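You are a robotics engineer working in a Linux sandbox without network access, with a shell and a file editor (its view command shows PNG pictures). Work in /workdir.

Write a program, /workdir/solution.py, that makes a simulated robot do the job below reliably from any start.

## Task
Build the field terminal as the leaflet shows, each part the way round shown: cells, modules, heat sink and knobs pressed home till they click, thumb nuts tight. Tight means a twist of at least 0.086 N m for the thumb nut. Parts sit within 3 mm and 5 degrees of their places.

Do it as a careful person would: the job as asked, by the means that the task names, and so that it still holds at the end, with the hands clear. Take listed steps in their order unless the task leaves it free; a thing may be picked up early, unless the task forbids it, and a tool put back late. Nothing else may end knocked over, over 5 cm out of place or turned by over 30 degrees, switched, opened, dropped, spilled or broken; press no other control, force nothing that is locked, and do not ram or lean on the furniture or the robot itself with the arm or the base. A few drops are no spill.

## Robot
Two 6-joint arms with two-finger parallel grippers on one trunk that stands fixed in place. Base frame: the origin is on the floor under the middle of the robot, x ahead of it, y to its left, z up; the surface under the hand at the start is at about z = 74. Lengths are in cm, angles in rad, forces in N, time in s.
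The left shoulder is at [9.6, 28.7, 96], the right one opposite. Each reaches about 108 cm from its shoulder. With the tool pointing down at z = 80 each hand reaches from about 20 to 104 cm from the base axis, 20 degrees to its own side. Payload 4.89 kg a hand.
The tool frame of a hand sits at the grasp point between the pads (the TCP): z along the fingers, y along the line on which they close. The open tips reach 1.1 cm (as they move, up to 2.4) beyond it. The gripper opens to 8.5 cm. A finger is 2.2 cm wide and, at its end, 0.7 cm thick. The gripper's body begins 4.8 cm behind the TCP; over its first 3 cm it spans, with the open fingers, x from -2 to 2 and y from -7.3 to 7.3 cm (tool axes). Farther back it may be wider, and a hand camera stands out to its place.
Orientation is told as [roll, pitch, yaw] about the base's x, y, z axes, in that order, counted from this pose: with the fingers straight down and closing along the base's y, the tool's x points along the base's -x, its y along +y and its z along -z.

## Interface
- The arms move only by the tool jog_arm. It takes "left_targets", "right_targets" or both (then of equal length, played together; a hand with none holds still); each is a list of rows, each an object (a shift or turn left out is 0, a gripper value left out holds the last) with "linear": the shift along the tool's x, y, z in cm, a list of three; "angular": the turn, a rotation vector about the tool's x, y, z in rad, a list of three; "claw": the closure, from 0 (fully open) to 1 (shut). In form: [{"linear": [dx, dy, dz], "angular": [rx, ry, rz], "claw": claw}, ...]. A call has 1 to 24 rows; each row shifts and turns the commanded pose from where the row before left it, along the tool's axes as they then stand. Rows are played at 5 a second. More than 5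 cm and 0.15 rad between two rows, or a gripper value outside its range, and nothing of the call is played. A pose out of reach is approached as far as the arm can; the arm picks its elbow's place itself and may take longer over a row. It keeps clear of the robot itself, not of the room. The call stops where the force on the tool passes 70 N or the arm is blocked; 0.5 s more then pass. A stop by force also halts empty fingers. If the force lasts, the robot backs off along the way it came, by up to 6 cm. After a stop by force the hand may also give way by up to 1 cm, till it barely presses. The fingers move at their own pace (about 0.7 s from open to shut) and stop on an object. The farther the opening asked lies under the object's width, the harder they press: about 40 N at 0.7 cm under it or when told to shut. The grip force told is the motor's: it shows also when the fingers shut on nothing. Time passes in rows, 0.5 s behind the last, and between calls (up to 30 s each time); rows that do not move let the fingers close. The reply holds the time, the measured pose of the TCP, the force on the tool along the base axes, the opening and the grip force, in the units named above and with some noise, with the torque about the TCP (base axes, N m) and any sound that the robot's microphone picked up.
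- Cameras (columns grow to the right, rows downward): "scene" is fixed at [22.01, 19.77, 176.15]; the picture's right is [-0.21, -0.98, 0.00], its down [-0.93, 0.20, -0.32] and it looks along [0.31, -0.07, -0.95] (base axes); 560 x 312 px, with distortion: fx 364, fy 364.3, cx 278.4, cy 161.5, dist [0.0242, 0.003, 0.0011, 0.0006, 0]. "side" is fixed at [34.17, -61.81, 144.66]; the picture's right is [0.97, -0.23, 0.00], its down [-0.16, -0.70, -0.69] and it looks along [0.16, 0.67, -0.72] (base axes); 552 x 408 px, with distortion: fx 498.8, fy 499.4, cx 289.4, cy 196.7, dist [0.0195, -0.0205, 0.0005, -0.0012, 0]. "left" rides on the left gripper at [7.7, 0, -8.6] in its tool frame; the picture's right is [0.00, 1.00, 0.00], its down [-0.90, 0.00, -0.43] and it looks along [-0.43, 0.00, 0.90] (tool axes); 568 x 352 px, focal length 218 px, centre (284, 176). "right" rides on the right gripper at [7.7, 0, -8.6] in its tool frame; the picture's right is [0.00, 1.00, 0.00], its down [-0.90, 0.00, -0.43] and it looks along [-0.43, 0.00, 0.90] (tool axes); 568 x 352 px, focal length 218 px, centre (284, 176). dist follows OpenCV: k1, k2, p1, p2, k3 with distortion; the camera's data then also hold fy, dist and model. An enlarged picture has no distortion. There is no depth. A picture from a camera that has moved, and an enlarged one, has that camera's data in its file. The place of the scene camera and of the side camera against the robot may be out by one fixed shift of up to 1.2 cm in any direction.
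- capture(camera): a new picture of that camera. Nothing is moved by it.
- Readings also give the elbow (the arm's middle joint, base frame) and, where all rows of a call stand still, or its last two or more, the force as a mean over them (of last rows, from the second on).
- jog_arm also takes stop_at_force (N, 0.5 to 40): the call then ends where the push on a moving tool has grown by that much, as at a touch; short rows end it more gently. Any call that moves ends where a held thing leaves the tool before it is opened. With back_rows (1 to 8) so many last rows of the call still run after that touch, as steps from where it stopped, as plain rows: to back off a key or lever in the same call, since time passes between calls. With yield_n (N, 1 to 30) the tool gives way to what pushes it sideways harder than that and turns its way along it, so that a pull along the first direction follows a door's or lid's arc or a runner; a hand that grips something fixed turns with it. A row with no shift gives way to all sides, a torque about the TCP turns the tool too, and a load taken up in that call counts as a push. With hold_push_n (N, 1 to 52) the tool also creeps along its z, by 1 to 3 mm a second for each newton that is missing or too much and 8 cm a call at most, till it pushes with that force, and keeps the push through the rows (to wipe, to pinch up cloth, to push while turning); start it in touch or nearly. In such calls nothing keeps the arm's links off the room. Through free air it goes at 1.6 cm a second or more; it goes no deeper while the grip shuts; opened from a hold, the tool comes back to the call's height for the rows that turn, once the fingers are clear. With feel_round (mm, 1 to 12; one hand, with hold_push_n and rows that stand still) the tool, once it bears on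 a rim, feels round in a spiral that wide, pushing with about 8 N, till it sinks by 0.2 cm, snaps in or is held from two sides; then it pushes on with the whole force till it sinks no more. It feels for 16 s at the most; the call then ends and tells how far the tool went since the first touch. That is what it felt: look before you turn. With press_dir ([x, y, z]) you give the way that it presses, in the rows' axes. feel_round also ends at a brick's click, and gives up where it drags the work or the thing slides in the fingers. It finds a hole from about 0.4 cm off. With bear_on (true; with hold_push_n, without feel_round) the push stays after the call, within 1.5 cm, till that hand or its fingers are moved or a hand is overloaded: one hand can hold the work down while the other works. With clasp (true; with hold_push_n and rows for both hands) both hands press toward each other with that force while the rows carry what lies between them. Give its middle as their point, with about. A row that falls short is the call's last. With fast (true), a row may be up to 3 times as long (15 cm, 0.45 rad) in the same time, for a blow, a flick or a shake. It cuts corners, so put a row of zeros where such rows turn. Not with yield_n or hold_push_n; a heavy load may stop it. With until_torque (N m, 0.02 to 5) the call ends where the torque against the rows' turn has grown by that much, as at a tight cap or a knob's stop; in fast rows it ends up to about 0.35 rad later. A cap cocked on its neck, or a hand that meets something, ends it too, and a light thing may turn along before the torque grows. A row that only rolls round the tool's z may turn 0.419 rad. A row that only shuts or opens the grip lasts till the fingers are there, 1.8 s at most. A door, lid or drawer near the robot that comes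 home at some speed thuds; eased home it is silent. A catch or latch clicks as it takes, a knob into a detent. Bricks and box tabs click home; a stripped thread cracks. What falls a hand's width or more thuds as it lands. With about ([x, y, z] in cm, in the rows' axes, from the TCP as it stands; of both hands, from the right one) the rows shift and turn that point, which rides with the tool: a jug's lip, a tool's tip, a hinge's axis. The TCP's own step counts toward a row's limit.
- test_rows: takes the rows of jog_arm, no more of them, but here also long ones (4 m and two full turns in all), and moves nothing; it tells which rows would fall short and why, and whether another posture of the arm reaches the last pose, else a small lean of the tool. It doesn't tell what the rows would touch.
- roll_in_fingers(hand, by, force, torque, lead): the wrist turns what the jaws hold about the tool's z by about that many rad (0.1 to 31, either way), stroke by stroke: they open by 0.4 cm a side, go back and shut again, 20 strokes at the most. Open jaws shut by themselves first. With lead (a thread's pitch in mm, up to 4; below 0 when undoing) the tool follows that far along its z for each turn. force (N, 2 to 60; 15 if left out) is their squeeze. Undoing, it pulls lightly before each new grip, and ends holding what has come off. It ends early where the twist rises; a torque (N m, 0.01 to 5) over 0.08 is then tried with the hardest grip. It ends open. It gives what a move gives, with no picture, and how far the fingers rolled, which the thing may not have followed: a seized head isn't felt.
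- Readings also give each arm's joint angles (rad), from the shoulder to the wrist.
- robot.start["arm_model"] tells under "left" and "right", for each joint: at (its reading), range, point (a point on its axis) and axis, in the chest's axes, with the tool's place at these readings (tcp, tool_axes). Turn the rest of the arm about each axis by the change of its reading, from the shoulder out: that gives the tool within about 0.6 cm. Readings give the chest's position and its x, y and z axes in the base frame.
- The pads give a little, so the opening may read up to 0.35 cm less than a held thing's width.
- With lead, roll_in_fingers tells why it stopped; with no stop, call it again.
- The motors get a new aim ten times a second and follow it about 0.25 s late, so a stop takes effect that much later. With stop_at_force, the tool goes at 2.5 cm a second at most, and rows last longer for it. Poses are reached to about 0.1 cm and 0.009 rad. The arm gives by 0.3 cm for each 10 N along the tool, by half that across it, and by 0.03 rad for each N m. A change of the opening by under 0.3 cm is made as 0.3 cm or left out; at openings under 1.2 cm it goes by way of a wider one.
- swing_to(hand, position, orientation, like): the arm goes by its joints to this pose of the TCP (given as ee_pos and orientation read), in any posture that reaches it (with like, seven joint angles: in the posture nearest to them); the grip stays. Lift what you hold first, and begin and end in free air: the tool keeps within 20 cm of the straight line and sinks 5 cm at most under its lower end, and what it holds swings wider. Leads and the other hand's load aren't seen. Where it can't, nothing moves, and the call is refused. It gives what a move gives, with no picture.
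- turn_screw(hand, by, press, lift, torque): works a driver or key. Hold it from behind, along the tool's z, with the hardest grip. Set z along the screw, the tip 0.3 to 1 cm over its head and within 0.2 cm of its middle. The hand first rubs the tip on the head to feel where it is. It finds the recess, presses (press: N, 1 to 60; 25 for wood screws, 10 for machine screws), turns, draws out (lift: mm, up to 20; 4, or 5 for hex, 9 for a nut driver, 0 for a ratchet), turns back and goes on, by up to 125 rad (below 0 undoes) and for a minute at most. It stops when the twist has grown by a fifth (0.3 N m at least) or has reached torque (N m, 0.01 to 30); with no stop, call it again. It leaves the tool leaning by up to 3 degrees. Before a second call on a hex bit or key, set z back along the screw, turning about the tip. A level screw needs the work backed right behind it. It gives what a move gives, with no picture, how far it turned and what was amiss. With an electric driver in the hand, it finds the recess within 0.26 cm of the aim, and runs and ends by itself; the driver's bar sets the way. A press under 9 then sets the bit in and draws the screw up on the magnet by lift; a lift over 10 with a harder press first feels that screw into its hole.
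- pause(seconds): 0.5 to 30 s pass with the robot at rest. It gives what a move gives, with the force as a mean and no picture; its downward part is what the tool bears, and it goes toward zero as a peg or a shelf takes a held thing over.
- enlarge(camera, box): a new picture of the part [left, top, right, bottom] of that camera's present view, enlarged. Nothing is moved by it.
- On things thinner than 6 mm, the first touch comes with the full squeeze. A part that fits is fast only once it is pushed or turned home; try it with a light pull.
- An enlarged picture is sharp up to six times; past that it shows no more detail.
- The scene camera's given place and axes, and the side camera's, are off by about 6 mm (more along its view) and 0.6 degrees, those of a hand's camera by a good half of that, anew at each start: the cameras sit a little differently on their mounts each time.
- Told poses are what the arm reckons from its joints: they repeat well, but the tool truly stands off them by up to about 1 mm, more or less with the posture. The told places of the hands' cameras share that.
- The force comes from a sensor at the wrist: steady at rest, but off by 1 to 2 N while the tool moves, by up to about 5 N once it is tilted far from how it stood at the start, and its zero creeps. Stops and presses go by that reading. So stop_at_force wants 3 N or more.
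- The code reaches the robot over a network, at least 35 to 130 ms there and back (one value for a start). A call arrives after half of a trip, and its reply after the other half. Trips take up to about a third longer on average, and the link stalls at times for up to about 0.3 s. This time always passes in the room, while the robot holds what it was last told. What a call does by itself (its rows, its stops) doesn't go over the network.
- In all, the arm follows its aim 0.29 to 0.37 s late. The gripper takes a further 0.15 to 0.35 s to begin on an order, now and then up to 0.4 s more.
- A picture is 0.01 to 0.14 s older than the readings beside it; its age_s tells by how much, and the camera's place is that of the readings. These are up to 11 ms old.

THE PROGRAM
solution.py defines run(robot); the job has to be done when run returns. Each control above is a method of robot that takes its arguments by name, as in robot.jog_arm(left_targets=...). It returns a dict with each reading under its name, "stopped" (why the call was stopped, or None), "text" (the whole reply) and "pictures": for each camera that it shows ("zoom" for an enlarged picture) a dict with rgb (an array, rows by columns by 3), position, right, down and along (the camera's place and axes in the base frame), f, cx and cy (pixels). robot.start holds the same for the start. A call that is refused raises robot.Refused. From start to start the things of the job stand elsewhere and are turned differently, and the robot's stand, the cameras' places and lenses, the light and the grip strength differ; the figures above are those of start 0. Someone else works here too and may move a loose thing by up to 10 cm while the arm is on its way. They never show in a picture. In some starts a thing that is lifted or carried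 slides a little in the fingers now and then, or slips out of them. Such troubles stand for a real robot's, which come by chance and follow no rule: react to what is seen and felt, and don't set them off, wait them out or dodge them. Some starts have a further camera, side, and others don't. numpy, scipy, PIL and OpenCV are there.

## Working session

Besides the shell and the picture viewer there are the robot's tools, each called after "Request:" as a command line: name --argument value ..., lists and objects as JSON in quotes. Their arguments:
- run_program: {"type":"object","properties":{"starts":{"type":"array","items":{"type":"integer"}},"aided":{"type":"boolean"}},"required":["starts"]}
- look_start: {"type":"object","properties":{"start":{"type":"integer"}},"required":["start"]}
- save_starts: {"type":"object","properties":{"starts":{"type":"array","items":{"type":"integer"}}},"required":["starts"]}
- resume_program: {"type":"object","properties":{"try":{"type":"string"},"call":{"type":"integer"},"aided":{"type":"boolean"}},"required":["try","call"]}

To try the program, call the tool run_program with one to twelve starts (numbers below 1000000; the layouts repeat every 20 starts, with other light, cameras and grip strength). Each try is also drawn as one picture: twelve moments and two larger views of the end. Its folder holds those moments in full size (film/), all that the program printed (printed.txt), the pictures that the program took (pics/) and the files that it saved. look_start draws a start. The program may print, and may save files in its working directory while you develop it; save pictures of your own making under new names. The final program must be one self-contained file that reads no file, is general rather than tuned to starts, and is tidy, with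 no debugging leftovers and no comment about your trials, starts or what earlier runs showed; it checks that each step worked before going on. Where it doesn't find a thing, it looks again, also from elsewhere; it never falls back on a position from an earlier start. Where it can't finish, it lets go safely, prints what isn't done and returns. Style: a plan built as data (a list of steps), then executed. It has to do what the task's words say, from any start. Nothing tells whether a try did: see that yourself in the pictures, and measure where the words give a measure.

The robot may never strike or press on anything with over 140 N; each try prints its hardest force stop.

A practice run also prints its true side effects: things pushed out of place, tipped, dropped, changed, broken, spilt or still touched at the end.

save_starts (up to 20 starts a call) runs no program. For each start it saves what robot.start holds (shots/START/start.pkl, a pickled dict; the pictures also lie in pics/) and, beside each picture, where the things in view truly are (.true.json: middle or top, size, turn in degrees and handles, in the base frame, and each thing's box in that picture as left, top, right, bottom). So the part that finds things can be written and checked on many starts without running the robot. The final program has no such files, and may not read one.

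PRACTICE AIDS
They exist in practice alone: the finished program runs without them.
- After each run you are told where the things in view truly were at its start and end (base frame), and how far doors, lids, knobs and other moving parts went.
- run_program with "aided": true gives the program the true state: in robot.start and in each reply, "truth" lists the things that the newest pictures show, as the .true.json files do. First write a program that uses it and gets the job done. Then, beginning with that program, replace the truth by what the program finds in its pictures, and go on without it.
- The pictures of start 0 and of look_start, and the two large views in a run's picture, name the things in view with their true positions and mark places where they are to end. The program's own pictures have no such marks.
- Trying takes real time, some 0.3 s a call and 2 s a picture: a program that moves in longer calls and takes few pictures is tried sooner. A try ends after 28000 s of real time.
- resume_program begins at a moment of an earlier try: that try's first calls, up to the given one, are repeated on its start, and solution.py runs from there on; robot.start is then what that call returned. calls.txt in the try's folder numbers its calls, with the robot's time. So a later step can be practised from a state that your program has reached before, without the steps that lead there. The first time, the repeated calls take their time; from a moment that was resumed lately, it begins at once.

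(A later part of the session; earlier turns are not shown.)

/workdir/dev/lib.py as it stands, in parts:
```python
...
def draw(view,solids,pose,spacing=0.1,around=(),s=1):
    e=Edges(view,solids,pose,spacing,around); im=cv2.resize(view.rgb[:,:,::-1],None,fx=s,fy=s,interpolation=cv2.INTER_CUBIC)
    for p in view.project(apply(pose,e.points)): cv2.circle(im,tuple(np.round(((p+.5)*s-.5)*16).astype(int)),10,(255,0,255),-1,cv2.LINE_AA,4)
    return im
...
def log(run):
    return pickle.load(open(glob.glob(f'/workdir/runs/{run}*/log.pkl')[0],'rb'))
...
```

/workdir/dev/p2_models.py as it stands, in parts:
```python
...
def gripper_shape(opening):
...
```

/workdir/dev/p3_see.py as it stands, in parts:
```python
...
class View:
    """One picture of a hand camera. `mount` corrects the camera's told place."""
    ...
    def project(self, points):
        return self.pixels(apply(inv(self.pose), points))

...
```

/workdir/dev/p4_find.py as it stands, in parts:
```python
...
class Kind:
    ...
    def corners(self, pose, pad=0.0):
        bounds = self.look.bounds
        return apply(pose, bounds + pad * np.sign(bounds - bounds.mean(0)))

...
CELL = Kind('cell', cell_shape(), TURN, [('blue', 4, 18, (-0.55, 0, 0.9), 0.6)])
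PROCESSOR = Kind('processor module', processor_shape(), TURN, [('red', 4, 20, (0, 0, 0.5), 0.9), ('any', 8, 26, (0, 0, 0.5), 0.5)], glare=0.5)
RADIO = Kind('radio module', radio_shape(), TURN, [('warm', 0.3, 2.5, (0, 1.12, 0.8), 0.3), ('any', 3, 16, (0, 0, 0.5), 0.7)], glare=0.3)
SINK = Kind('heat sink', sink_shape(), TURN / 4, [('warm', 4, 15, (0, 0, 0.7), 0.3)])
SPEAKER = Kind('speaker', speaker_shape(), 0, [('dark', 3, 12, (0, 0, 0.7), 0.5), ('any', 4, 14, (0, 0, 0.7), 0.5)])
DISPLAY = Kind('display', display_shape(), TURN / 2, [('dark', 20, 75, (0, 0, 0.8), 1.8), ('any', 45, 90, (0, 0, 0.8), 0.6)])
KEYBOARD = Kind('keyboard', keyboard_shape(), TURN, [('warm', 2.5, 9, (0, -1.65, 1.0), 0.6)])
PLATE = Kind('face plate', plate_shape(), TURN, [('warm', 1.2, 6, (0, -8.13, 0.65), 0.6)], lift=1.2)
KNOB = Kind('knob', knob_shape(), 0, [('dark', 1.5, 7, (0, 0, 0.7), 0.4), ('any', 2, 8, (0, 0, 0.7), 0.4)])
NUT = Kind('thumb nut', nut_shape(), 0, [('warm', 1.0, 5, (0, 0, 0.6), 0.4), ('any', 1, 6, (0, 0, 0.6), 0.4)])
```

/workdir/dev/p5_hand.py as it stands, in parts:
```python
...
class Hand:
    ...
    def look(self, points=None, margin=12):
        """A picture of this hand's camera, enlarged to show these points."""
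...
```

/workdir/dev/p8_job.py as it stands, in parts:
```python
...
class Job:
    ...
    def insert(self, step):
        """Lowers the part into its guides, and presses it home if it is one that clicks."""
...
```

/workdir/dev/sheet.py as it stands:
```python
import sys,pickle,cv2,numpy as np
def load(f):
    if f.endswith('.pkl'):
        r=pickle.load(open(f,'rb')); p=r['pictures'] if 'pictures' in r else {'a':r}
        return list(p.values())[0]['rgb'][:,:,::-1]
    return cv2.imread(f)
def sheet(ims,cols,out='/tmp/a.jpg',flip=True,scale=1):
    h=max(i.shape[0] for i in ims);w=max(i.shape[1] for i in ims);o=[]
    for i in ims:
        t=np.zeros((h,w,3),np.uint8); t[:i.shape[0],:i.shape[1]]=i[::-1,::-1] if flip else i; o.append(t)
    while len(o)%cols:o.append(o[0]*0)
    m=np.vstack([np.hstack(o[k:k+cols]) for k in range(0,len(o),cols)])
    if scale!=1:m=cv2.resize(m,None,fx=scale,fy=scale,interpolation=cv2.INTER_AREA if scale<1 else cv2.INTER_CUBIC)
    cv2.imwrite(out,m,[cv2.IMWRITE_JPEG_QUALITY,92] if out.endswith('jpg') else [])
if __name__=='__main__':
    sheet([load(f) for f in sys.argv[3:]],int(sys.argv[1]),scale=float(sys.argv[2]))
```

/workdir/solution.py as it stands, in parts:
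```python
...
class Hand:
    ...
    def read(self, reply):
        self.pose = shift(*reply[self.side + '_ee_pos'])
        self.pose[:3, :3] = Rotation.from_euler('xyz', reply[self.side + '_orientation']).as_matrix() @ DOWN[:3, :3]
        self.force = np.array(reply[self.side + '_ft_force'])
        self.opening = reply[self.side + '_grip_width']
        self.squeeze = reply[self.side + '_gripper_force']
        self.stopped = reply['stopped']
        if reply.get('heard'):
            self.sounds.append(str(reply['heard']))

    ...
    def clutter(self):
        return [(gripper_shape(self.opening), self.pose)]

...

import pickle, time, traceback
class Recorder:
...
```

View /tmp/a.jpg

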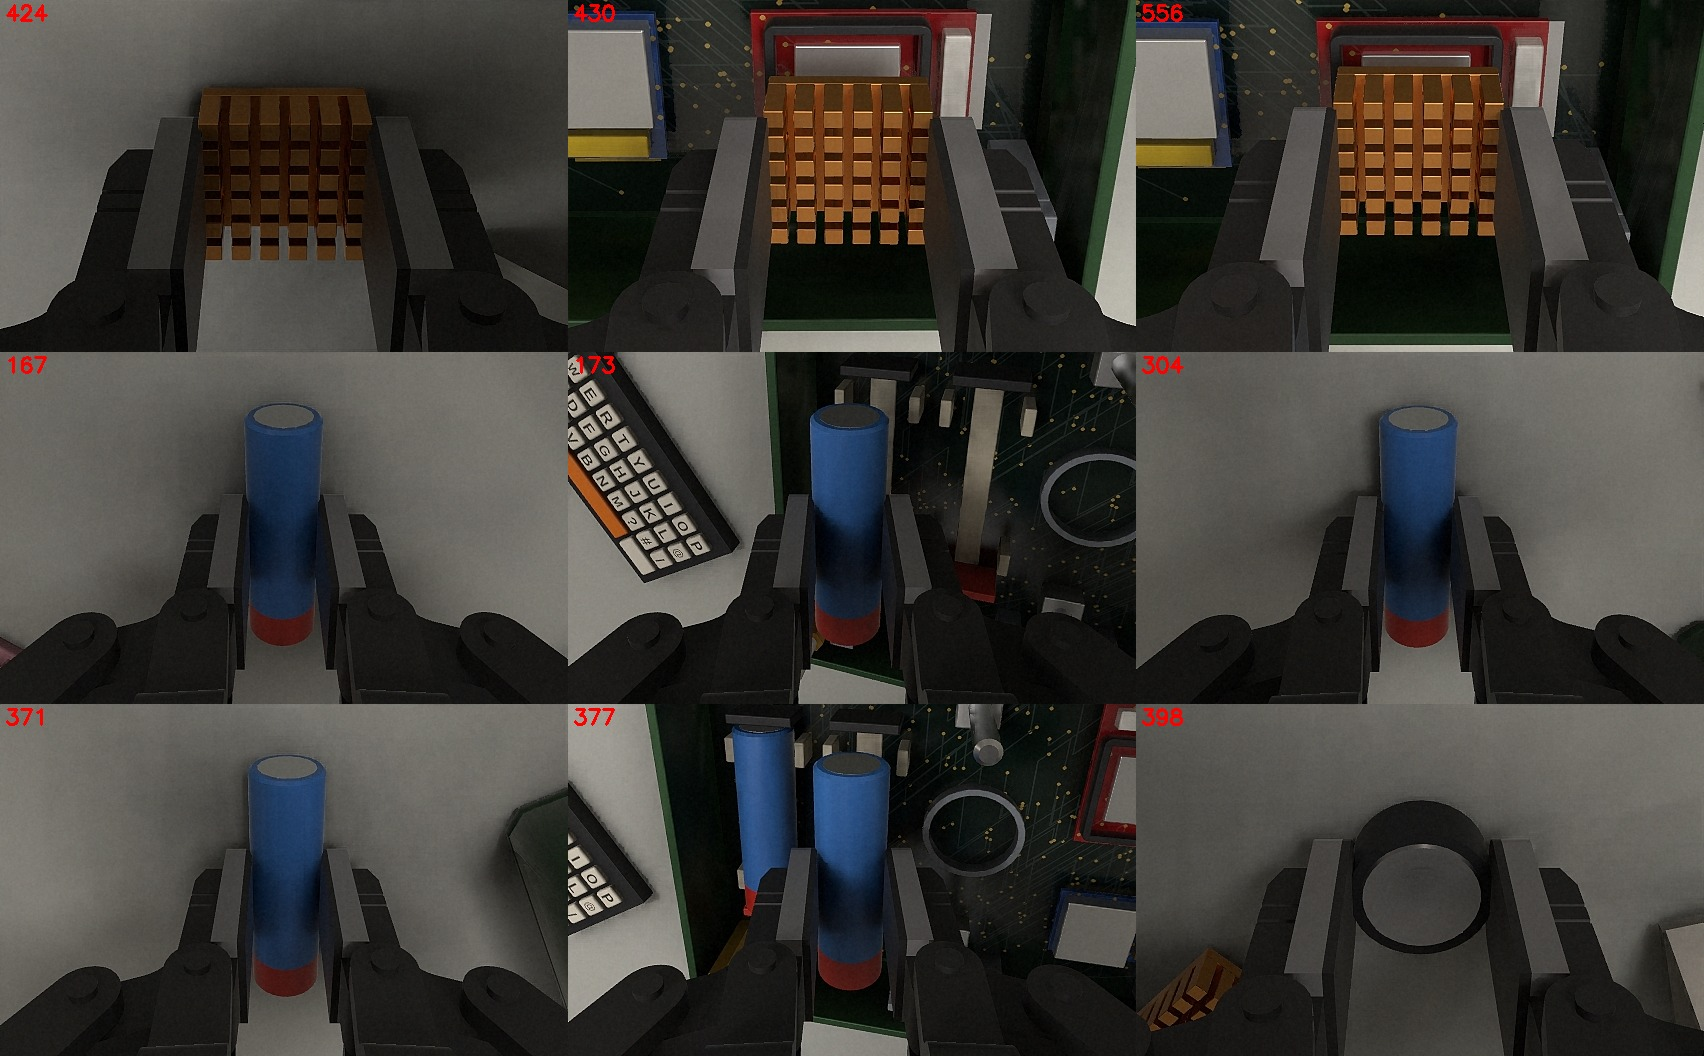

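```bash
cd /workdir && for s in 2 8; do echo START $s; grep -v "align\|  case\|nearby\|HEARD heard: snap\|shut\|grasp (" runs/015_start$s/notes.txt | sed -n '13,$p' | grep "=====\|close look\|touch\|seated\|pin\|rolled\|twist\|STOP\|TROUBLE\|HEARD" | sed 's/ \+/ /g; s/the twist at the wrist rose to the torque asked for/ROSE/' | cut -c1-150; done | head -150
```

```text
START 2
[82 120s] ===== radio module
[86 140s] close look [ 0.021 0.115 0. -0. -0. 0.042] [0.98, 0.37]
[104 179s] touch [0.004 0.01 0.112] [0.1 0.4 1.6]
[112 191s] seated [-0.012 0.013 -0.097 0.014 0.006 -0.003] 0.994
[112 191s] ===== processor module
[115 195s] close look [ 0.006 -0.019 -0. -0. 0. 0.025] [0.89]
[132 228s] touch [ 0.017 -0.006 0.196] [-0.1 -0.1 1.1]
[140 241s] seated [-0.011 -0.001 -0.011 0.011 -0.007 -0.006] 0.947
[140 241s] ===== front cell
[143 245s] close look [-0.035 0.11 -0. 0. -0. 0.008] [0.87]
[160 279s] touch [0.006 0.01 0.711] [-0.3 0.6 0.5]
[167 288s] seated [-0.095 0.041 0.123 -0. 0.034 -0.003] 0.796
[167 288s] ===== back cell
[171 296s] close look [ 0.031 0.026 -0. 0. -0. 0.006] [0.71]
[191 338s] touch [0.015 0.006 0.75 ] [-0.1 0.7 0.4]
[199 350s] seated [-0.086 0.025 0.131 0. 0.015 0.003] 0.887
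[199 350s] ===== speaker
[202 354s] close look [-0.085 0.048 -0. -0. 0. 0. ] [1.0]
[217 382s] touch [ 0.039 0.02 -0.03 ] [-1.1 -0.3 4.7]
[224 392s] seated [-0.053 0.036 -0.042 -0.012 0.012 -0. ] 0.886
[224 392s] ===== heat sink
[227 395s] close look [-0.084 0.031 -0. 0. -0. 0.01 ] [0.98]
[245 429s] touch [-0.014 0.013 0.103] [0.2 0. 1.3]
[253 441s] seated [-0.005 0.007 0.01 -0.001 -0.002 0.004] 0.934
[253 441s] ===== display
[256 445s] close look [-0.09 -0.069 -0. -0. -0. 0.001] [0.99]
[272 478s] touch [ 0.006 0.043 -0.038] [-0.8 -0.3 3.7]
[279 488s] seated [-0.027 0.043 -0.102 -0.002 -0.001 -0.001] 1.0
[279 488s] ===== keyboard
[282 491s] close look [-0.02 -0.038 -0. 0. 0. -0.003] [0.98]
[299 523s] touch [ 0.019 -0.036 -0.042] [-0.1 -0.3 1.1]
[306 533s] seated [ 0.006 0.024 -0.034 0.003 -0.003 -0. ] 0.971
[306 533s] ===== face plate
[310 542s] close look [ 0.174 -0.063 0. -0. -0. -0.002] [0.76]
[328 578s] touch [ 0.042 -0.029 0.011] [-0.2 1.2 1.3]
[335 588s] seated [0.05 0.053 0.006 0.003 0.002 0.003] 0.857
[335 588s] ===== knob 1
[338 592s] close look [ 0.202 0.026 -0. -0. -0. 0. ] [1.0]
[352 612s] pin [-0.022 0.01 0.018 0. -0. 0. ] 0.949
[357 626s] touch [0.042 0.004 0.148] [0.6 0.8 1.6]
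[365 637s] seated [-0.054 -0.026 -0.051 0.002 -0.005 -0. ] 0.726
[365 637s] ===== knob 2
[368 640s] close look [ 0.134 0.099 -0. -0. -0. 0. ] [0.98]
[382 660s] pin [-0.025 -0.028 0.02 0. -0. 0. ] 0.967
[387 674s] touch [ 0.018 -0.014 0.122] [0. 1.3 1.5]
[395 686s] seated [-0.036 0.004 -0.097 -0.021 -0.019 0. ] 0.628
[395 686s] ===== thumb nut 1
[398 690s] close look [ 0.02 -0.05 -0. 0. 0. 0. ] [0.99]
[412 712s] pin [-0.056 -0.06 0.019 -0. -0. -0. ] 0.972
[414 718s] touch [0.055 0.008 0.395] [-0.1 0.5 1.5]
[416 782s] rolled None [ 0.159 -0.054 -0.031 -0. -0. -0. ] 0.984 height 4.508 4.539 [ 0.012 -0.001 0. ]
[419 846s] rolled None [ 0.093 -0.009 -0.01 -0. -0. -0. ] 0.908 height 4.299 4.308 [ 0.009 -0.012 0. ]
[422 883s] rolled ROSE [ 0.007 -0.044 -0.046 -0. 0. -0. ] 0.946 height 4.282 4.328 [-0.002 -0.002 -0. ]
[425 888s] STOP stopped in row 3 (left hand): the torque grew by the amount asked; the commanded pose is now the measured one
[425 888s] twist True 0.034 1.49
[432 897s] seated [-0.033 -0.067 -0.011 0.007 -0.004 0. ] 0.968
[432 897s] ===== thumb nut 2
[435 901s] close look [-0.014 -0.108 -0. -0. -0. 0. ] [1.0]
[449 920s] pin [-0.012 -0.003 -0.003 0. 0. -0. ] 0.981
[453 931s] touch [0.002 0.008 0.458] [-0.2 0.6 1.6]
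[455 996s] rolled None [ 0.083 -0.024 -0.045 0. -0. -0. ] 0.985 height 4.481 4.526 [-0.01 0.006 0. ]
[458 1060s] rolled None [ 0.123 -0.038 -0.071 0. -0. 0. ] 0.992 height 4.301 4.372 [-0.001 0.009 0. ]
[461 1098s] rolled ROSE [ 0.014 -0.021 0.034 0. 0. 0. ] 0.977 height 4.165 4.131 [-0.001 -0.003 -0. ]
[464 1103s] STOP stopped in row 3 (left hand): the torque grew by the amount asked; the commanded pose is now the measured one
[464 1103s] twist True 0.032 1.49
[471 1112s] seated [-0.055 0.007 0.001 0. 0.018 -0. ] 1.0
[471 1112s] ===== thumb nut 3
[474 1116s] close look [-0.024 -0.109 0. 0. 0. 0. ] [1.0]
[488 1135s] pin [-0.015 -0.012 0.009 0. -0. -0. ] 0.972
[493 1148s] touch [-0.023 -0.001 0.487] [-0.5 0.7 2.1]
[495 1212s] rolled None [ 0.096 -0.034 0.003 0. -0. 0. ] 1.0 height 4.476 4.473 [ 0.005 -0.014 -0. ]
[498 1277s] rolled None [-0.016 -0.095 -0.059 0. -0. 0. ] 0.992 height 4.296 4.356 [ 0.008 -0.002 0. ]
[501 1314s] rolled ROSE [ 0.021 -0.099 -0.014 0. 0. 0. ] 0.931 height 4.212 4.226 [-0.005 0.002 0. ]
[504 1319s] STOP stopped in row 3 (left hand): the torque grew by the amount asked; the commanded pose is now the measured one
[504 1319s] twist True 0.04 1.49
[511 1327s] seated [-0.012 -0.044 -0.027 0.017 0.004 0. ] 1.0
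[511 1327s] ===== thumb nut 4
[514 1330s] close look [-0.037 0.024 0. 0. -0. -0. ] [0.99]
[528 1352s] pin [-0.028 0.011 0.005 -0. 0. 0. ] 0.954
[532 1362s] touch [0.012 0.008 0.433] [-0.3 0.9 1. ]
[534 1428s] rolled None [ 0.026 -0.033 -0.037 -0. -0. -0. ] 1.0 height 4.462 4.499 [-0.006 -0.006 -0. ]
[537 1492s] rolled None [ 0.075 -0.013 -0.034 -0. -0. 0. ] 1.0 height 4.218 4.252 [-0.002 -0.007 -0. ]
[540 1538s] rolled ROSE [-0.026 -0.011 0.031 -0. 0. -0. ] 0.969 height 4.189 4.158 [-0.001 0.003 0. ]
[543 1542s] STOP stopped in row 3 (left hand): the torque grew by the amount asked; the commanded pose is now the measured one
[543 1542s] twist True 0.036 1.49
[550 1551s] seated [ 0.008 0. 0.003 0.005 -0.031 0. ] 1.0
START 8
[82 114s] ===== radio module
[86 135s] close look [ 0.113 2.425 0. 0. -0. 2.974] [0.32, 0.95]
[89 137s] close look [ 0.006 -0.001 -0. 0. 0. 0.001] [0.94, 0.34]
[104 170s] close look [-0.032 -0.04 0. -0. -0. -0.002] [1.0, 0.44]
[121 202s] touch [0.02 0.014 0.137] [0.5 0. 0.9]
[128 211s] seated [-0.015 0.007 -0.148 0.022 0.004 0.001] 0.991
[128 211s] ===== processor module
[131 217s] close look [-0.022 0.033 0. -0. 0. 0.001] [0.96]
[147 246s] touch [0.023 0.028 0.107] [ 0.5 -0.1 1.3]
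[155 258s] seated [-0.016 -0.006 -0.027 0.002 0.024 -0. ] 0.905
[155 258s] ===== front cell
[158 262s] close look [ 0.048 0.11 -0. -0. -0. -0.023] [0.74]
[175 294s] touch [0.041 0.029 0.55 ] [0.4 0. 0.1]
[182 303s] seated [-0.027 0.022 -0.061 -0. 0.006 0.002] 0.791
[182 303s] ===== back cell
[185 309s] close look [-0.027 0.037 -0. -0. -0. 0.011] [0.91]
[204 347s] touch [ 0.014 -0.004 0.612] [ 0.8 0.1 -0.4]
[211 356s] seated [-0.033 0.036 -0.043 0. -0.008 0.001] 0.874
[211 356s] ===== speaker
[214 362s] close look [-0.014 -0.031 -0. 0. 0. -0. ] [1.0]
[231 394s] touch [ 0.04 -0.001 -0.053] [ 0.7 -0.3 0.7]
[238 403s] seated [-0.017 0.014 -0.034 -0.009 0.008 -0. ] 0.904
[238 403s] ===== heat sink
[241 406s] close look [ 0.141 0.112 -0. 0. -0. -0.003] [0.93]
[257 436s] touch [0.005 0.03 0.182] [0.8 0.1 0.9]
[264 445s] seated [-0.016 0.015 -0.008 0.011 0.008 0.004] 0.892
[264 445s] ===== display
[267 449s] close look [ 0.085 0.307 -0. -0. 0. -0.166] [0.8]
[282 476s] touch [ 0.066 0.042 -0.054] [0.8 0. 0.6]
[289 486s] seated [ 0.041 0.027 -0.084 -0.011 0.012 0.003] 1.0
[289 486s] ===== keyboard
[292 489s] close look [ 0.081 -0.07 -0. 0. -0. -0.004] [0.98]
[308 518s] touch [0.01 0.006 0.001] [0.3 0. 0.4]
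[315 527s] seated [-0.032 -0.008 -0.046 -0.003 0.008 0.001] 0.958
[315 527s] ===== face plate
[319 537s] close look [-0.032 0.053 0. 0. 0. 0. ] [0.74]
[335 566s] touch [0.012 0.014 0.006] [-0.6 0.7 0.4]
[342 575s] seated [ 0.013 0.014 -0.012 0.001 0.007 0.006] 0.853
[342 575s] ===== knob 1
[346 584s] close look [ 0.059 0.077 -0. -0. -0. 0. ] [1.0]
[360 603s] pin [ 0.047 -0.001 0.031 0. 0. -0. ] 0.993
[366 619s] touch [0.022 0.036 0.113] [1.3 0. 0.6]
[373 628s] seated [ 0.063 0.004 -0.023 0.007 -0.003 -0. ] 0.719
[373 628s] ===== knob 2
[376 632s] close look [ 0.053 0.138 -0. -0. -0. 0. ] [1.0]
[390 651s] pin [0.06 0.038 0.013 0. 0. 0. ] 0.994
[394 662s] touch [-0.009 0.024 0.177] [1.4 0.2 0.4]
[400 670s] seated [ 0.051 0.02 -0.05 0.002 -0.005 0. ] 0.823
[400 670s] ===== thumb nut 1
[404 678s] close look [ 0.041 0.078 0. 0. -0. -0. ] [0.83]
[418 698s] pin [ 0.044 0.007 0.038 -0. -0. 0. ] 0.944
[420 704s] touch [ 0.007 -0.014 0.454] [0. 0.9 1.7]
[422 770s] rolled None [ 0.014 0.101 0.011 -0. 0. -0. ] 0.831 height 4.547 4.536 [-0.007 -0.019 -0. ]
[425 834s] rolled None [ 0.1 0.001 -0.036 -0. 0. -0. ] 0.831 height 4.411 4.447 [ 0.01 -0.002 0. ]
[428 872s] rolled ROSE [-0.231 0.137 -0.095 -0. 0. -0. ] 0.923 height 4.298 4.392 [-0.008 -0.006 -0. ]
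[431 876s] STOP stopped in row 3 (left hand): the torque grew by the amount asked; the commanded pose is now the measured one
[431 876s] twist True 0.012 1.48
[438 885s] seated [ 0.022 -0.014 -0.002 0.02 0.004 0. ] 1.0
[438 885s] ===== thumb nut 2
[441 888s] close look [ 0.004 -0.042 0. -0. 0. -0. ] [0.89]
[455 907s] pin [-0.002 -0.037 0.002 0. -0. -0. ] 0.87
[458 915s] touch [ 0.037 -0.028 0.435] [ 0.3 -0.2 0.8]
```

```bash
cd /workdir && ls runs/015_start2 | head -20; cp solution.py runs/sol_015.py; cat > dev/replay.py <<'E'
"replays a logged run through the program that made it, collecting every fit"
import sys,pickle,cv2,numpy as np,os
run=sys.argv[1]; src=open(f'/workdir/runs/sol_{run[:3]}.py').read(); src=src[:src.index('import pickle, time, traceback')]
import types; M=types.ModuleType('sol'); sys.modules['sol']=M; G=M.__dict__; G['note']=lambda *a:None; G['six']=lambda p:0; exec(compile(src,'sol','exec'),G)
start,L=pickle.load(open(f'/workdir/runs/{run}/log.pkl','rb'))
class Fake:
    Refused=KeyError; n=0
    def __init__(s): s.start=start
    def __getattr__(s,name):
        def call(**k):
            nm,kk,r=L[s.n]; s.n+=1; assert nm==name,(s.n,nm,name)
            r=dict(r); r['pictures']={c:{**p,'rgb':cv2.imdecode(p['rgb'],1),'n':s.n} for c,p in r['pictures'].items()}; return r
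        return call
V=G['View']; vi=V.__init__
def init(s,p,*a): vi(s,p,*a); s.n=p['n']
V.__init__=init
F=Fake(); out=[]; f0=G['fit']; kinds={id(k.solids):k.name for k in G['GRIPS']}
def fit(views,solids,pose,spread,rounds,spacing,around=()):
    r=f0(views,solids,pose,spread,rounds,spacing,around); fr=sys._getframe(1)
    out.append(dict(kind=kinds.get(id(solids),fr.f_code.co_name),where=fr.f_code.co_name,guess=pose,pose=r[0],share=r[1],n=F.n,case=J[0].bench.case,built=len(J[0].bench.built),
      views=[dict(n=v.n,pose=v.pose,tool=v.clutter[0][1],opening=L[v.n-1][2][L[v.n-1][1]['camera']+'_grip_width']) for v in views])); return r
G['fit']=fit; J=[]; ji=G['Job'].__init__
def jinit(s,r): ji(s,r); J.append(s)
G['Job'].__init__=jinit
try: G['run'](F)
except Exception as e: print('ended',F.n,repr(e)[:200])
pickle.dump(out,open(f'/workdir/runs/{run}/fits.pkl','wb')); print(run,len(out),F.n,len(L))
E
(for r in 015_start2 015_start6; do python3 dev/replay.py $r; done) & (for r in 015_start8 015_start15; do python3 dev/replay.py $r; done); wait
```

```text
calls.txt
film
film.png
log.pkl
notes.txt
pics
printed.txt
solution.py
ended 86 KeyError('right_grip_width')
015_start8 0 86 555
ended 86 KeyError('right_grip_width')
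015_start2 0 86 551
ended 85 KeyError('right_grip_width')
015_start6 0 85 326
ended 86 KeyError('right_grip_width')
015_start15 0 86 566
```

```bash
cd /workdir && sed -i "s/def init(s,p,\*a): vi(s,p,\*a); s.n=p\['n'\]/def init(s,p,*a): vi(s,p,*a); s.n=p['n']; s.opening=J[0].hand.opening/; s/opening=L\[v.n-1\]\[2\]\[L\[v.n-1\]\[1\]\['camera'\]+'_grip_width'\]/opening=v.opening/; s#open(f'/workdir/runs/sol_{run\[:3\]}.py')#open(f'/workdir/runs/{run}/solution.py')#" dev/replay.py; rm runs/sol_015.py
time ((for r in 015_start2 015_start6; do OMP_NUM_THREADS=1 python3 dev/replay.py $r; done) & (for r in 015_start8 015_start15; do OMP_NUM_THREADS=1 python3 dev/replay.py $r; done); wait)
```

```text
The terminal is built.
015_start8 192 555 555
The terminal is built.
015_start2 184 551 551
Stopped: the right arm was stopped: stopped in row 4 (right hand): the force on the tool passed its limit at 70 N (the readings are from after the stop); the commanded pose is now the measured one.
Not done: display, keyboard, face plate, knob 1, knob 2, thumb nut 1, thumb nut 2, thumb nut 3, thumb nut 4
015_start6 72 326 326
Stopped: the right arm was stopped: stopped in row 6 (right hand): the held thing left the tool; the commanded pose is now the measured one.
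Not done: heat sink, display, keyboard, face plate, knob 1, knob 2, thumb nut 1, thumb nut 2, thumb nut 3, thumb nut 4
015_start15 138 566 566
real	1m12.458s
user	2m3.436s
sys	0m6.256s
```

```bash
cd /workdir && cat >> dev/lib.py <<'E'
_L={}
def fits(run): return pickle.load(open(f'/workdir/runs/{run}/fits.pkl','rb'))
def view_of(run,d):
    if run not in _L: _L[run]=log(run)[1]
    p=dict(list(_L[run][d['n']-1][2]['pictures'].values())[0]); p['rgb']=cv2.imdecode(p['rgb'],1)
    v=View(p,np.eye(4),[(gripper_shape(d['opening']),d['tool'])]); v.pose=d['pose']; v.tool=d['tool']; v.n=d['n']; v.opening=d['opening']; return v
KINDS={k.name:k for k in (CELL,PROCESSOR,RADIO,SINK,SPEAKER,DISPLAY,KEYBOARD,PLATE,KNOB,NUT)}
def crop(v,im,pts,s,size=(568,352)):
    p=(v.project(pts)+.5)*s; lo,hi=p.min(0),p.max(0); c=(lo+hi)/2; w=max(hi[0]-lo[0],(hi[1]-lo[1])*size[0]/size[1]); k=size[0]/w
    return cv2.warpAffine(im,np.array([[k,0,size[0]/2-k*c[0]],[0,k,size[1]/2-k*c[1]]]),size,flags=cv2.INTER_CUBIC)
E
cat > /tmp/o.py <<'E'
import sys; sys.path.insert(0,'/workdir/dev')
from lib import *
kind=KINDS[sys.argv[1]]; ims=[]
for run in sys.argv[2:]:
    for f in fits(run):
        if f['kind']==kind.name and f['where']=='grasp' and len(f['views'])==2:
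            for d in f['views']:
                v=view_of(run,d); im=draw(v,kind.solids,f['pose'],0.2,s=2); ims.append(crop(v,im,kind.corners(f['pose'],0.1),2,(420,420)))
sheet(ims[:12],4,flip=False)
E
python3 /tmp/o.py cell 015_start2 015_start6 015_start8
```

```text
(no output)
```

View /tmp/a.jpg

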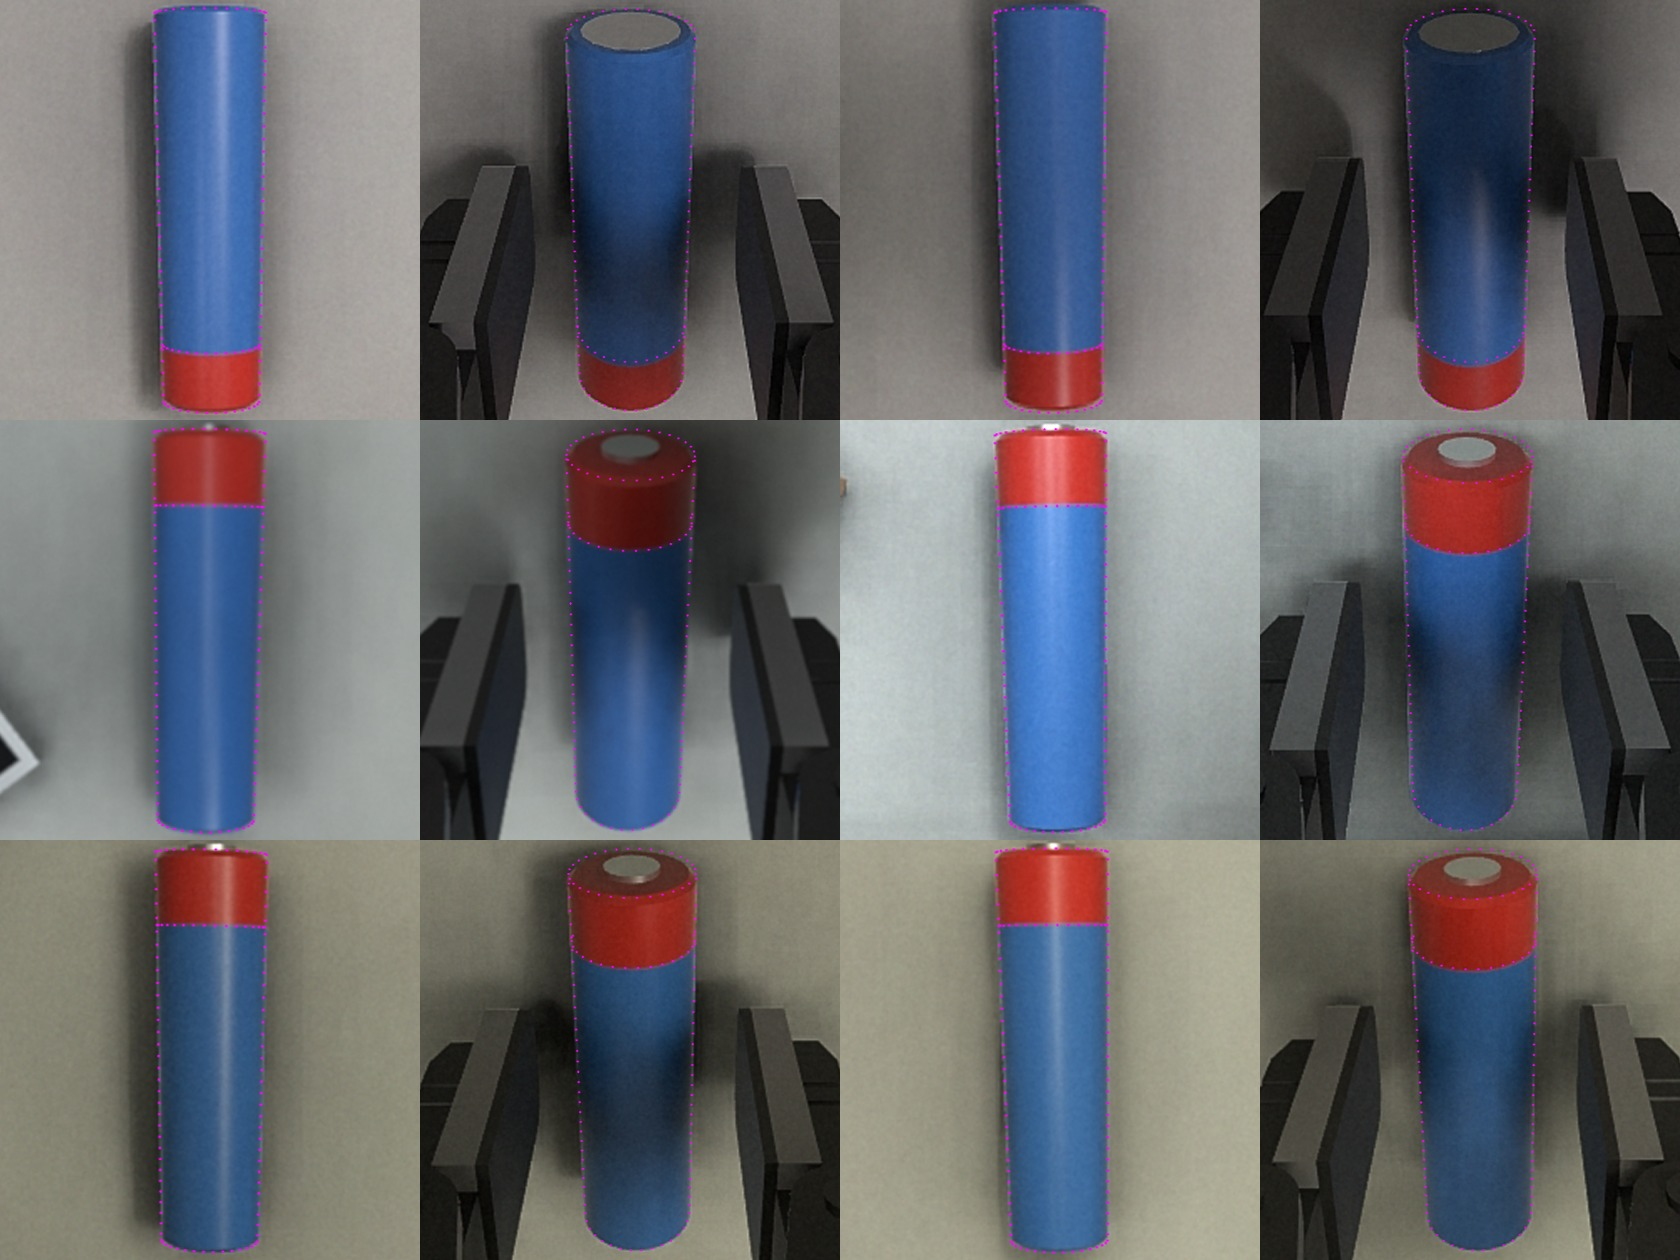

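```bash
cd /workdir && cat dev/p1_geom.py
```

```text
from dataclasses import dataclass, replace
from itertools import chain, product

import cv2
import numpy as np
from scipy import ndimage
from scipy.spatial import cKDTree
from scipy.spatial.transform import Rotation

# ----------------------------------------------------------------------------
# Poses: 4 x 4 matrices, lengths in cm
# ----------------------------------------------------------------------------

TABLE = 74.0
DOWN = np.diag([-1.0, 1.0, -1.0, 1.0])


def shift(x=0.0, y=0.0, z=0.0):
    pose = np.eye(4)
    pose[:3, 3] = x, y, z
    return pose


def turn(x=0.0, y=0.0, z=0.0):
    pose = np.eye(4)
    pose[:3, :3] = cv2.Rodrigues(np.array([x, y, z], float))[0]
    return pose


def twist(six):
    return shift(*six[:3]) @ turn(*six[3:])


def inv(pose):
    out = np.eye(4)
    out[:3, :3] = pose[:3, :3].T
    out[:3, 3] = -pose[:3, :3].T @ pose[:3, 3]
    return out


def apply(pose, points):
    return np.asarray(points, float) @ pose[:3, :3].T + pose[:3, 3]


def rotvec(pose):
    return Rotation.from_matrix(pose[:3, :3]).as_rotvec()


def heading(pose):
    return np.arctan2(pose[1, 0], pose[0, 0])


def wrap(angle, period=2 * np.pi):
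    return (angle + period / 2) % period - period / 2


def on_table(x, y, yaw, lift=0.0):
    return shift(x, y, TABLE + lift) @ turn(z=yaw)


def unit(v):
    return v / np.maximum(np.linalg.norm(v, axis=-1, keepdims=True), 1e-9)


# ----------------------------------------------------------------------------
# Shapes: every thing is a list of coloured convex prisms
# ----------------------------------------------------------------------------

class Prism:
    """A convex solid between two polygons. A shiny one has no steady brightness; one without a
    colour only hides what lies behind it. `traced` and `foot` tell which edges are looked for."""

    def __init__(self, lower, upper, colour=None, shiny=False, traced=True, foot=False):
        n = len(lower)
        self.corners = np.vstack([lower, upper])
        self.colour = np.array(colour if colour is not None else (np.nan,) * 3, float)
        self.shiny, self.traced, self.foot = shiny, traced and colour is not None, foot
        self.middle, self.top = self.corners.mean(0), upper.mean(0)
        self.radius = np.linalg.norm(self.corners - self.middle, axis=1).max()
        i = np.arange(n)
        j = (i + 1) % n
        cap = np.cross(lower[1] - lower[0], lower[2] - lower[1])
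        normals = unit(np.vstack([np.cross(lower[j] - lower, upper - lower), cap, cap]))
        anchors = np.vstack([lower, lower[0], upper[0]])
        self.normals = normals * np.sign(((anchors - self.middle) * normals).sum(1))[:, None]
        self.offsets = (self.normals * anchors).sum(1)
        self.edges = np.vstack([np.c_[i, j, i, i * 0 + n], np.c_[i + n, j + n, i, i * 0 + n + 1],
                                np.c_[j, j + n, i, j]])
        self.level = np.repeat([0, 1, 2], n)

    def moved(self, pose):
        n = len(self.corners) // 2
        corners = apply(pose, self.corners)
        colour = None if np.isnan(self.colour[0]) else self.colour
        return Prism(corners[:n], corners[n:], colour, self.shiny, self.traced, self.foot)


def prism(outline, z0, z1, colour=None, top=None, **more):
    top = outline if top is None else top
    return Prism(np.c_[outline, np.full(len(outline), z0)], np.c_[top, np.full(len(top), z1)], colour, **more)


def rectangle(x, y, w, d, bevel=0.0):
    w, d = w / 2, d / 2
    if not bevel:
        return np.array([(w, -d), (w, d), (-w, d), (-w, -d)]) + (x, y)
    half = [(w, bevel - d), (w, d - bevel), (w - bevel, d), (bevel - w, d)]
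    return np.vstack([half, -np.array(half)]) + (x, y)


def circle(x, y, diameter, n=32):
    angles = np.arange(n) * 2 * np.pi / n
    radius = diameter / (1 + np.cos(np.pi / n))
    return np.c_[x + radius * np.cos(angles), y + radius * np.sin(angles)]


def box(x, y, w, d, z0, z1, colour=None, **more):
    return prism(rectangle(x, y, w, d), z0, z1, colour, **more)


def disc(x, y, diameter, z0, z1, colour=None, top=None, n=32, **more):
    return prism(circle(x, y, diameter, n), z0, z1, colour, circle(x, y, top or diameter, n), **more)


def wall(outer, inner, z0, z1, colour, **more):
    n = len(outer)
    return [prism(np.array([outer[i], outer[(i + 1) % n], inner[(i + 1) % n], inner[i]]), z0, z1, colour, **more)
            for i in range(n)]


def frame(x, y, w, d, thick, z0, z1, colour, **more):
    return wall(rectangle(x, y, w, d), rectangle(x, y, w - 2 * thick, d - 2 * thick), z0, z1, colour, **more)


def cast(scene, origin, rays):
    """First hits of unit rays in a scene of (prisms, pose): distance, colour, shininess and owner."""
    n = len(rays)
    far, colour = np.full(n, np.inf), np.tile(BENCH, (n, 1))
    shiny, owner = np.zeros(n, bool), np.full(n, -1)
    for index, (solids, pose) in enumerate(scene):
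        eye, local = apply(inv(pose), origin), rays @ pose[:3, :3]
        for solid in solids:
            to = solid.middle - eye
            near = np.flatnonzero(to @ to - (local @ to) ** 2 < solid.radius ** 2)
            if not len(near):
                continue
            slope = local[near] @ solid.normals.T
            t = (solid.offsets - solid.normals @ eye) / np.where(np.abs(slope) < 1e-9, 1e-9, slope)
            entries = np.where(slope <= -1e-9, t, 0.0)
            enter = entries.max(1)
            leave = np.where(slope > -1e-9, t, np.inf).min(1)
            hit = (enter < leave) & (enter < far[near])
            near = near[hit]
            light = 0.65 + 0.35 * np.maximum(solid.normals[entries[hit].argmax(1)] @ pose[2, :3], 0)
            colour[near] = light[:, None] * solid.colour
            far[near], shiny[near], owner[near] = enter[hit], solid.shiny, index
    return far, colour, shiny, owner


def outline_points(solids, eye, spacing):
    """Points along the outlines of the solids as seen from the eye, with the direction
    of each edge and the direction across it that leads off the solid."""
    starts, ends, middles = [], [], []
    for solid in solids:
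        if solid.traced:
            front = solid.normals @ eye > solid.offsets
            outline = front[solid.edges[:, 2]] != front[solid.edges[:, 3]]
            crease = ~outline & (solid.level == 1) & front[-1]
            chosen = crease | outline & (solid.foot | (solid.level > 0))
            edges = solid.edges[chosen]
            starts.append(solid.corners[edges[:, 0]])
            ends.append(solid.corners[edges[:, 1]])
            middles.append(np.where(crease[chosen, None], solid.top, solid.middle))
    starts, ends, middles = np.vstack(starts), np.vstack(ends), np.vstack(middles)
    lengths = np.linalg.norm(ends - starts, axis=1)
    counts = np.where(lengths > 0.06, np.maximum(np.round(lengths / spacing), 1), 0).astype(int)
    which = np.repeat(np.arange(len(counts)), counts)
    share = (np.arange(len(which)) - (np.cumsum(counts) - counts)[which] + 0.5) / counts[which]
    points = starts[which] + (ends - starts)[which] * share[:, None]
    along = unit((ends - starts)[which])
    across = unit(np.cross(along, points - eye))
    across *= np.sign((across * (points - middles[which])).sum(1))[:, None]
    return points, along, across


BENCH = np.array([170.0, 170.0, 163.0])
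```

```bash
cd /workdir && cat > /tmp/o2.py <<'E'
import sys; sys.path.insert(0,'/workdir/dev')
from lib import *
ims=[]
for name in sys.argv[2].split(','):
  kind=KINDS[name]
  for run in sys.argv[1].split(','):
    for f in [f for f in fits(run) if f['kind']==kind.name and f['where']=='grasp' and len(f['views'])==2][:1]:
            for d in f['views']:
                v=view_of(run,d); im=draw(v,kind.solids,f['pose'],0.25 if kind.look.radius>4 else .12,s=2); ims.append(crop(v,im,kind.corners(f['pose'],0.1),2,(800,560)))
sheet(ims[:12],2,flip=False)
E
python3 /tmp/o2.py 015_start8 "display,face plate"
```

```text
(no output)
```

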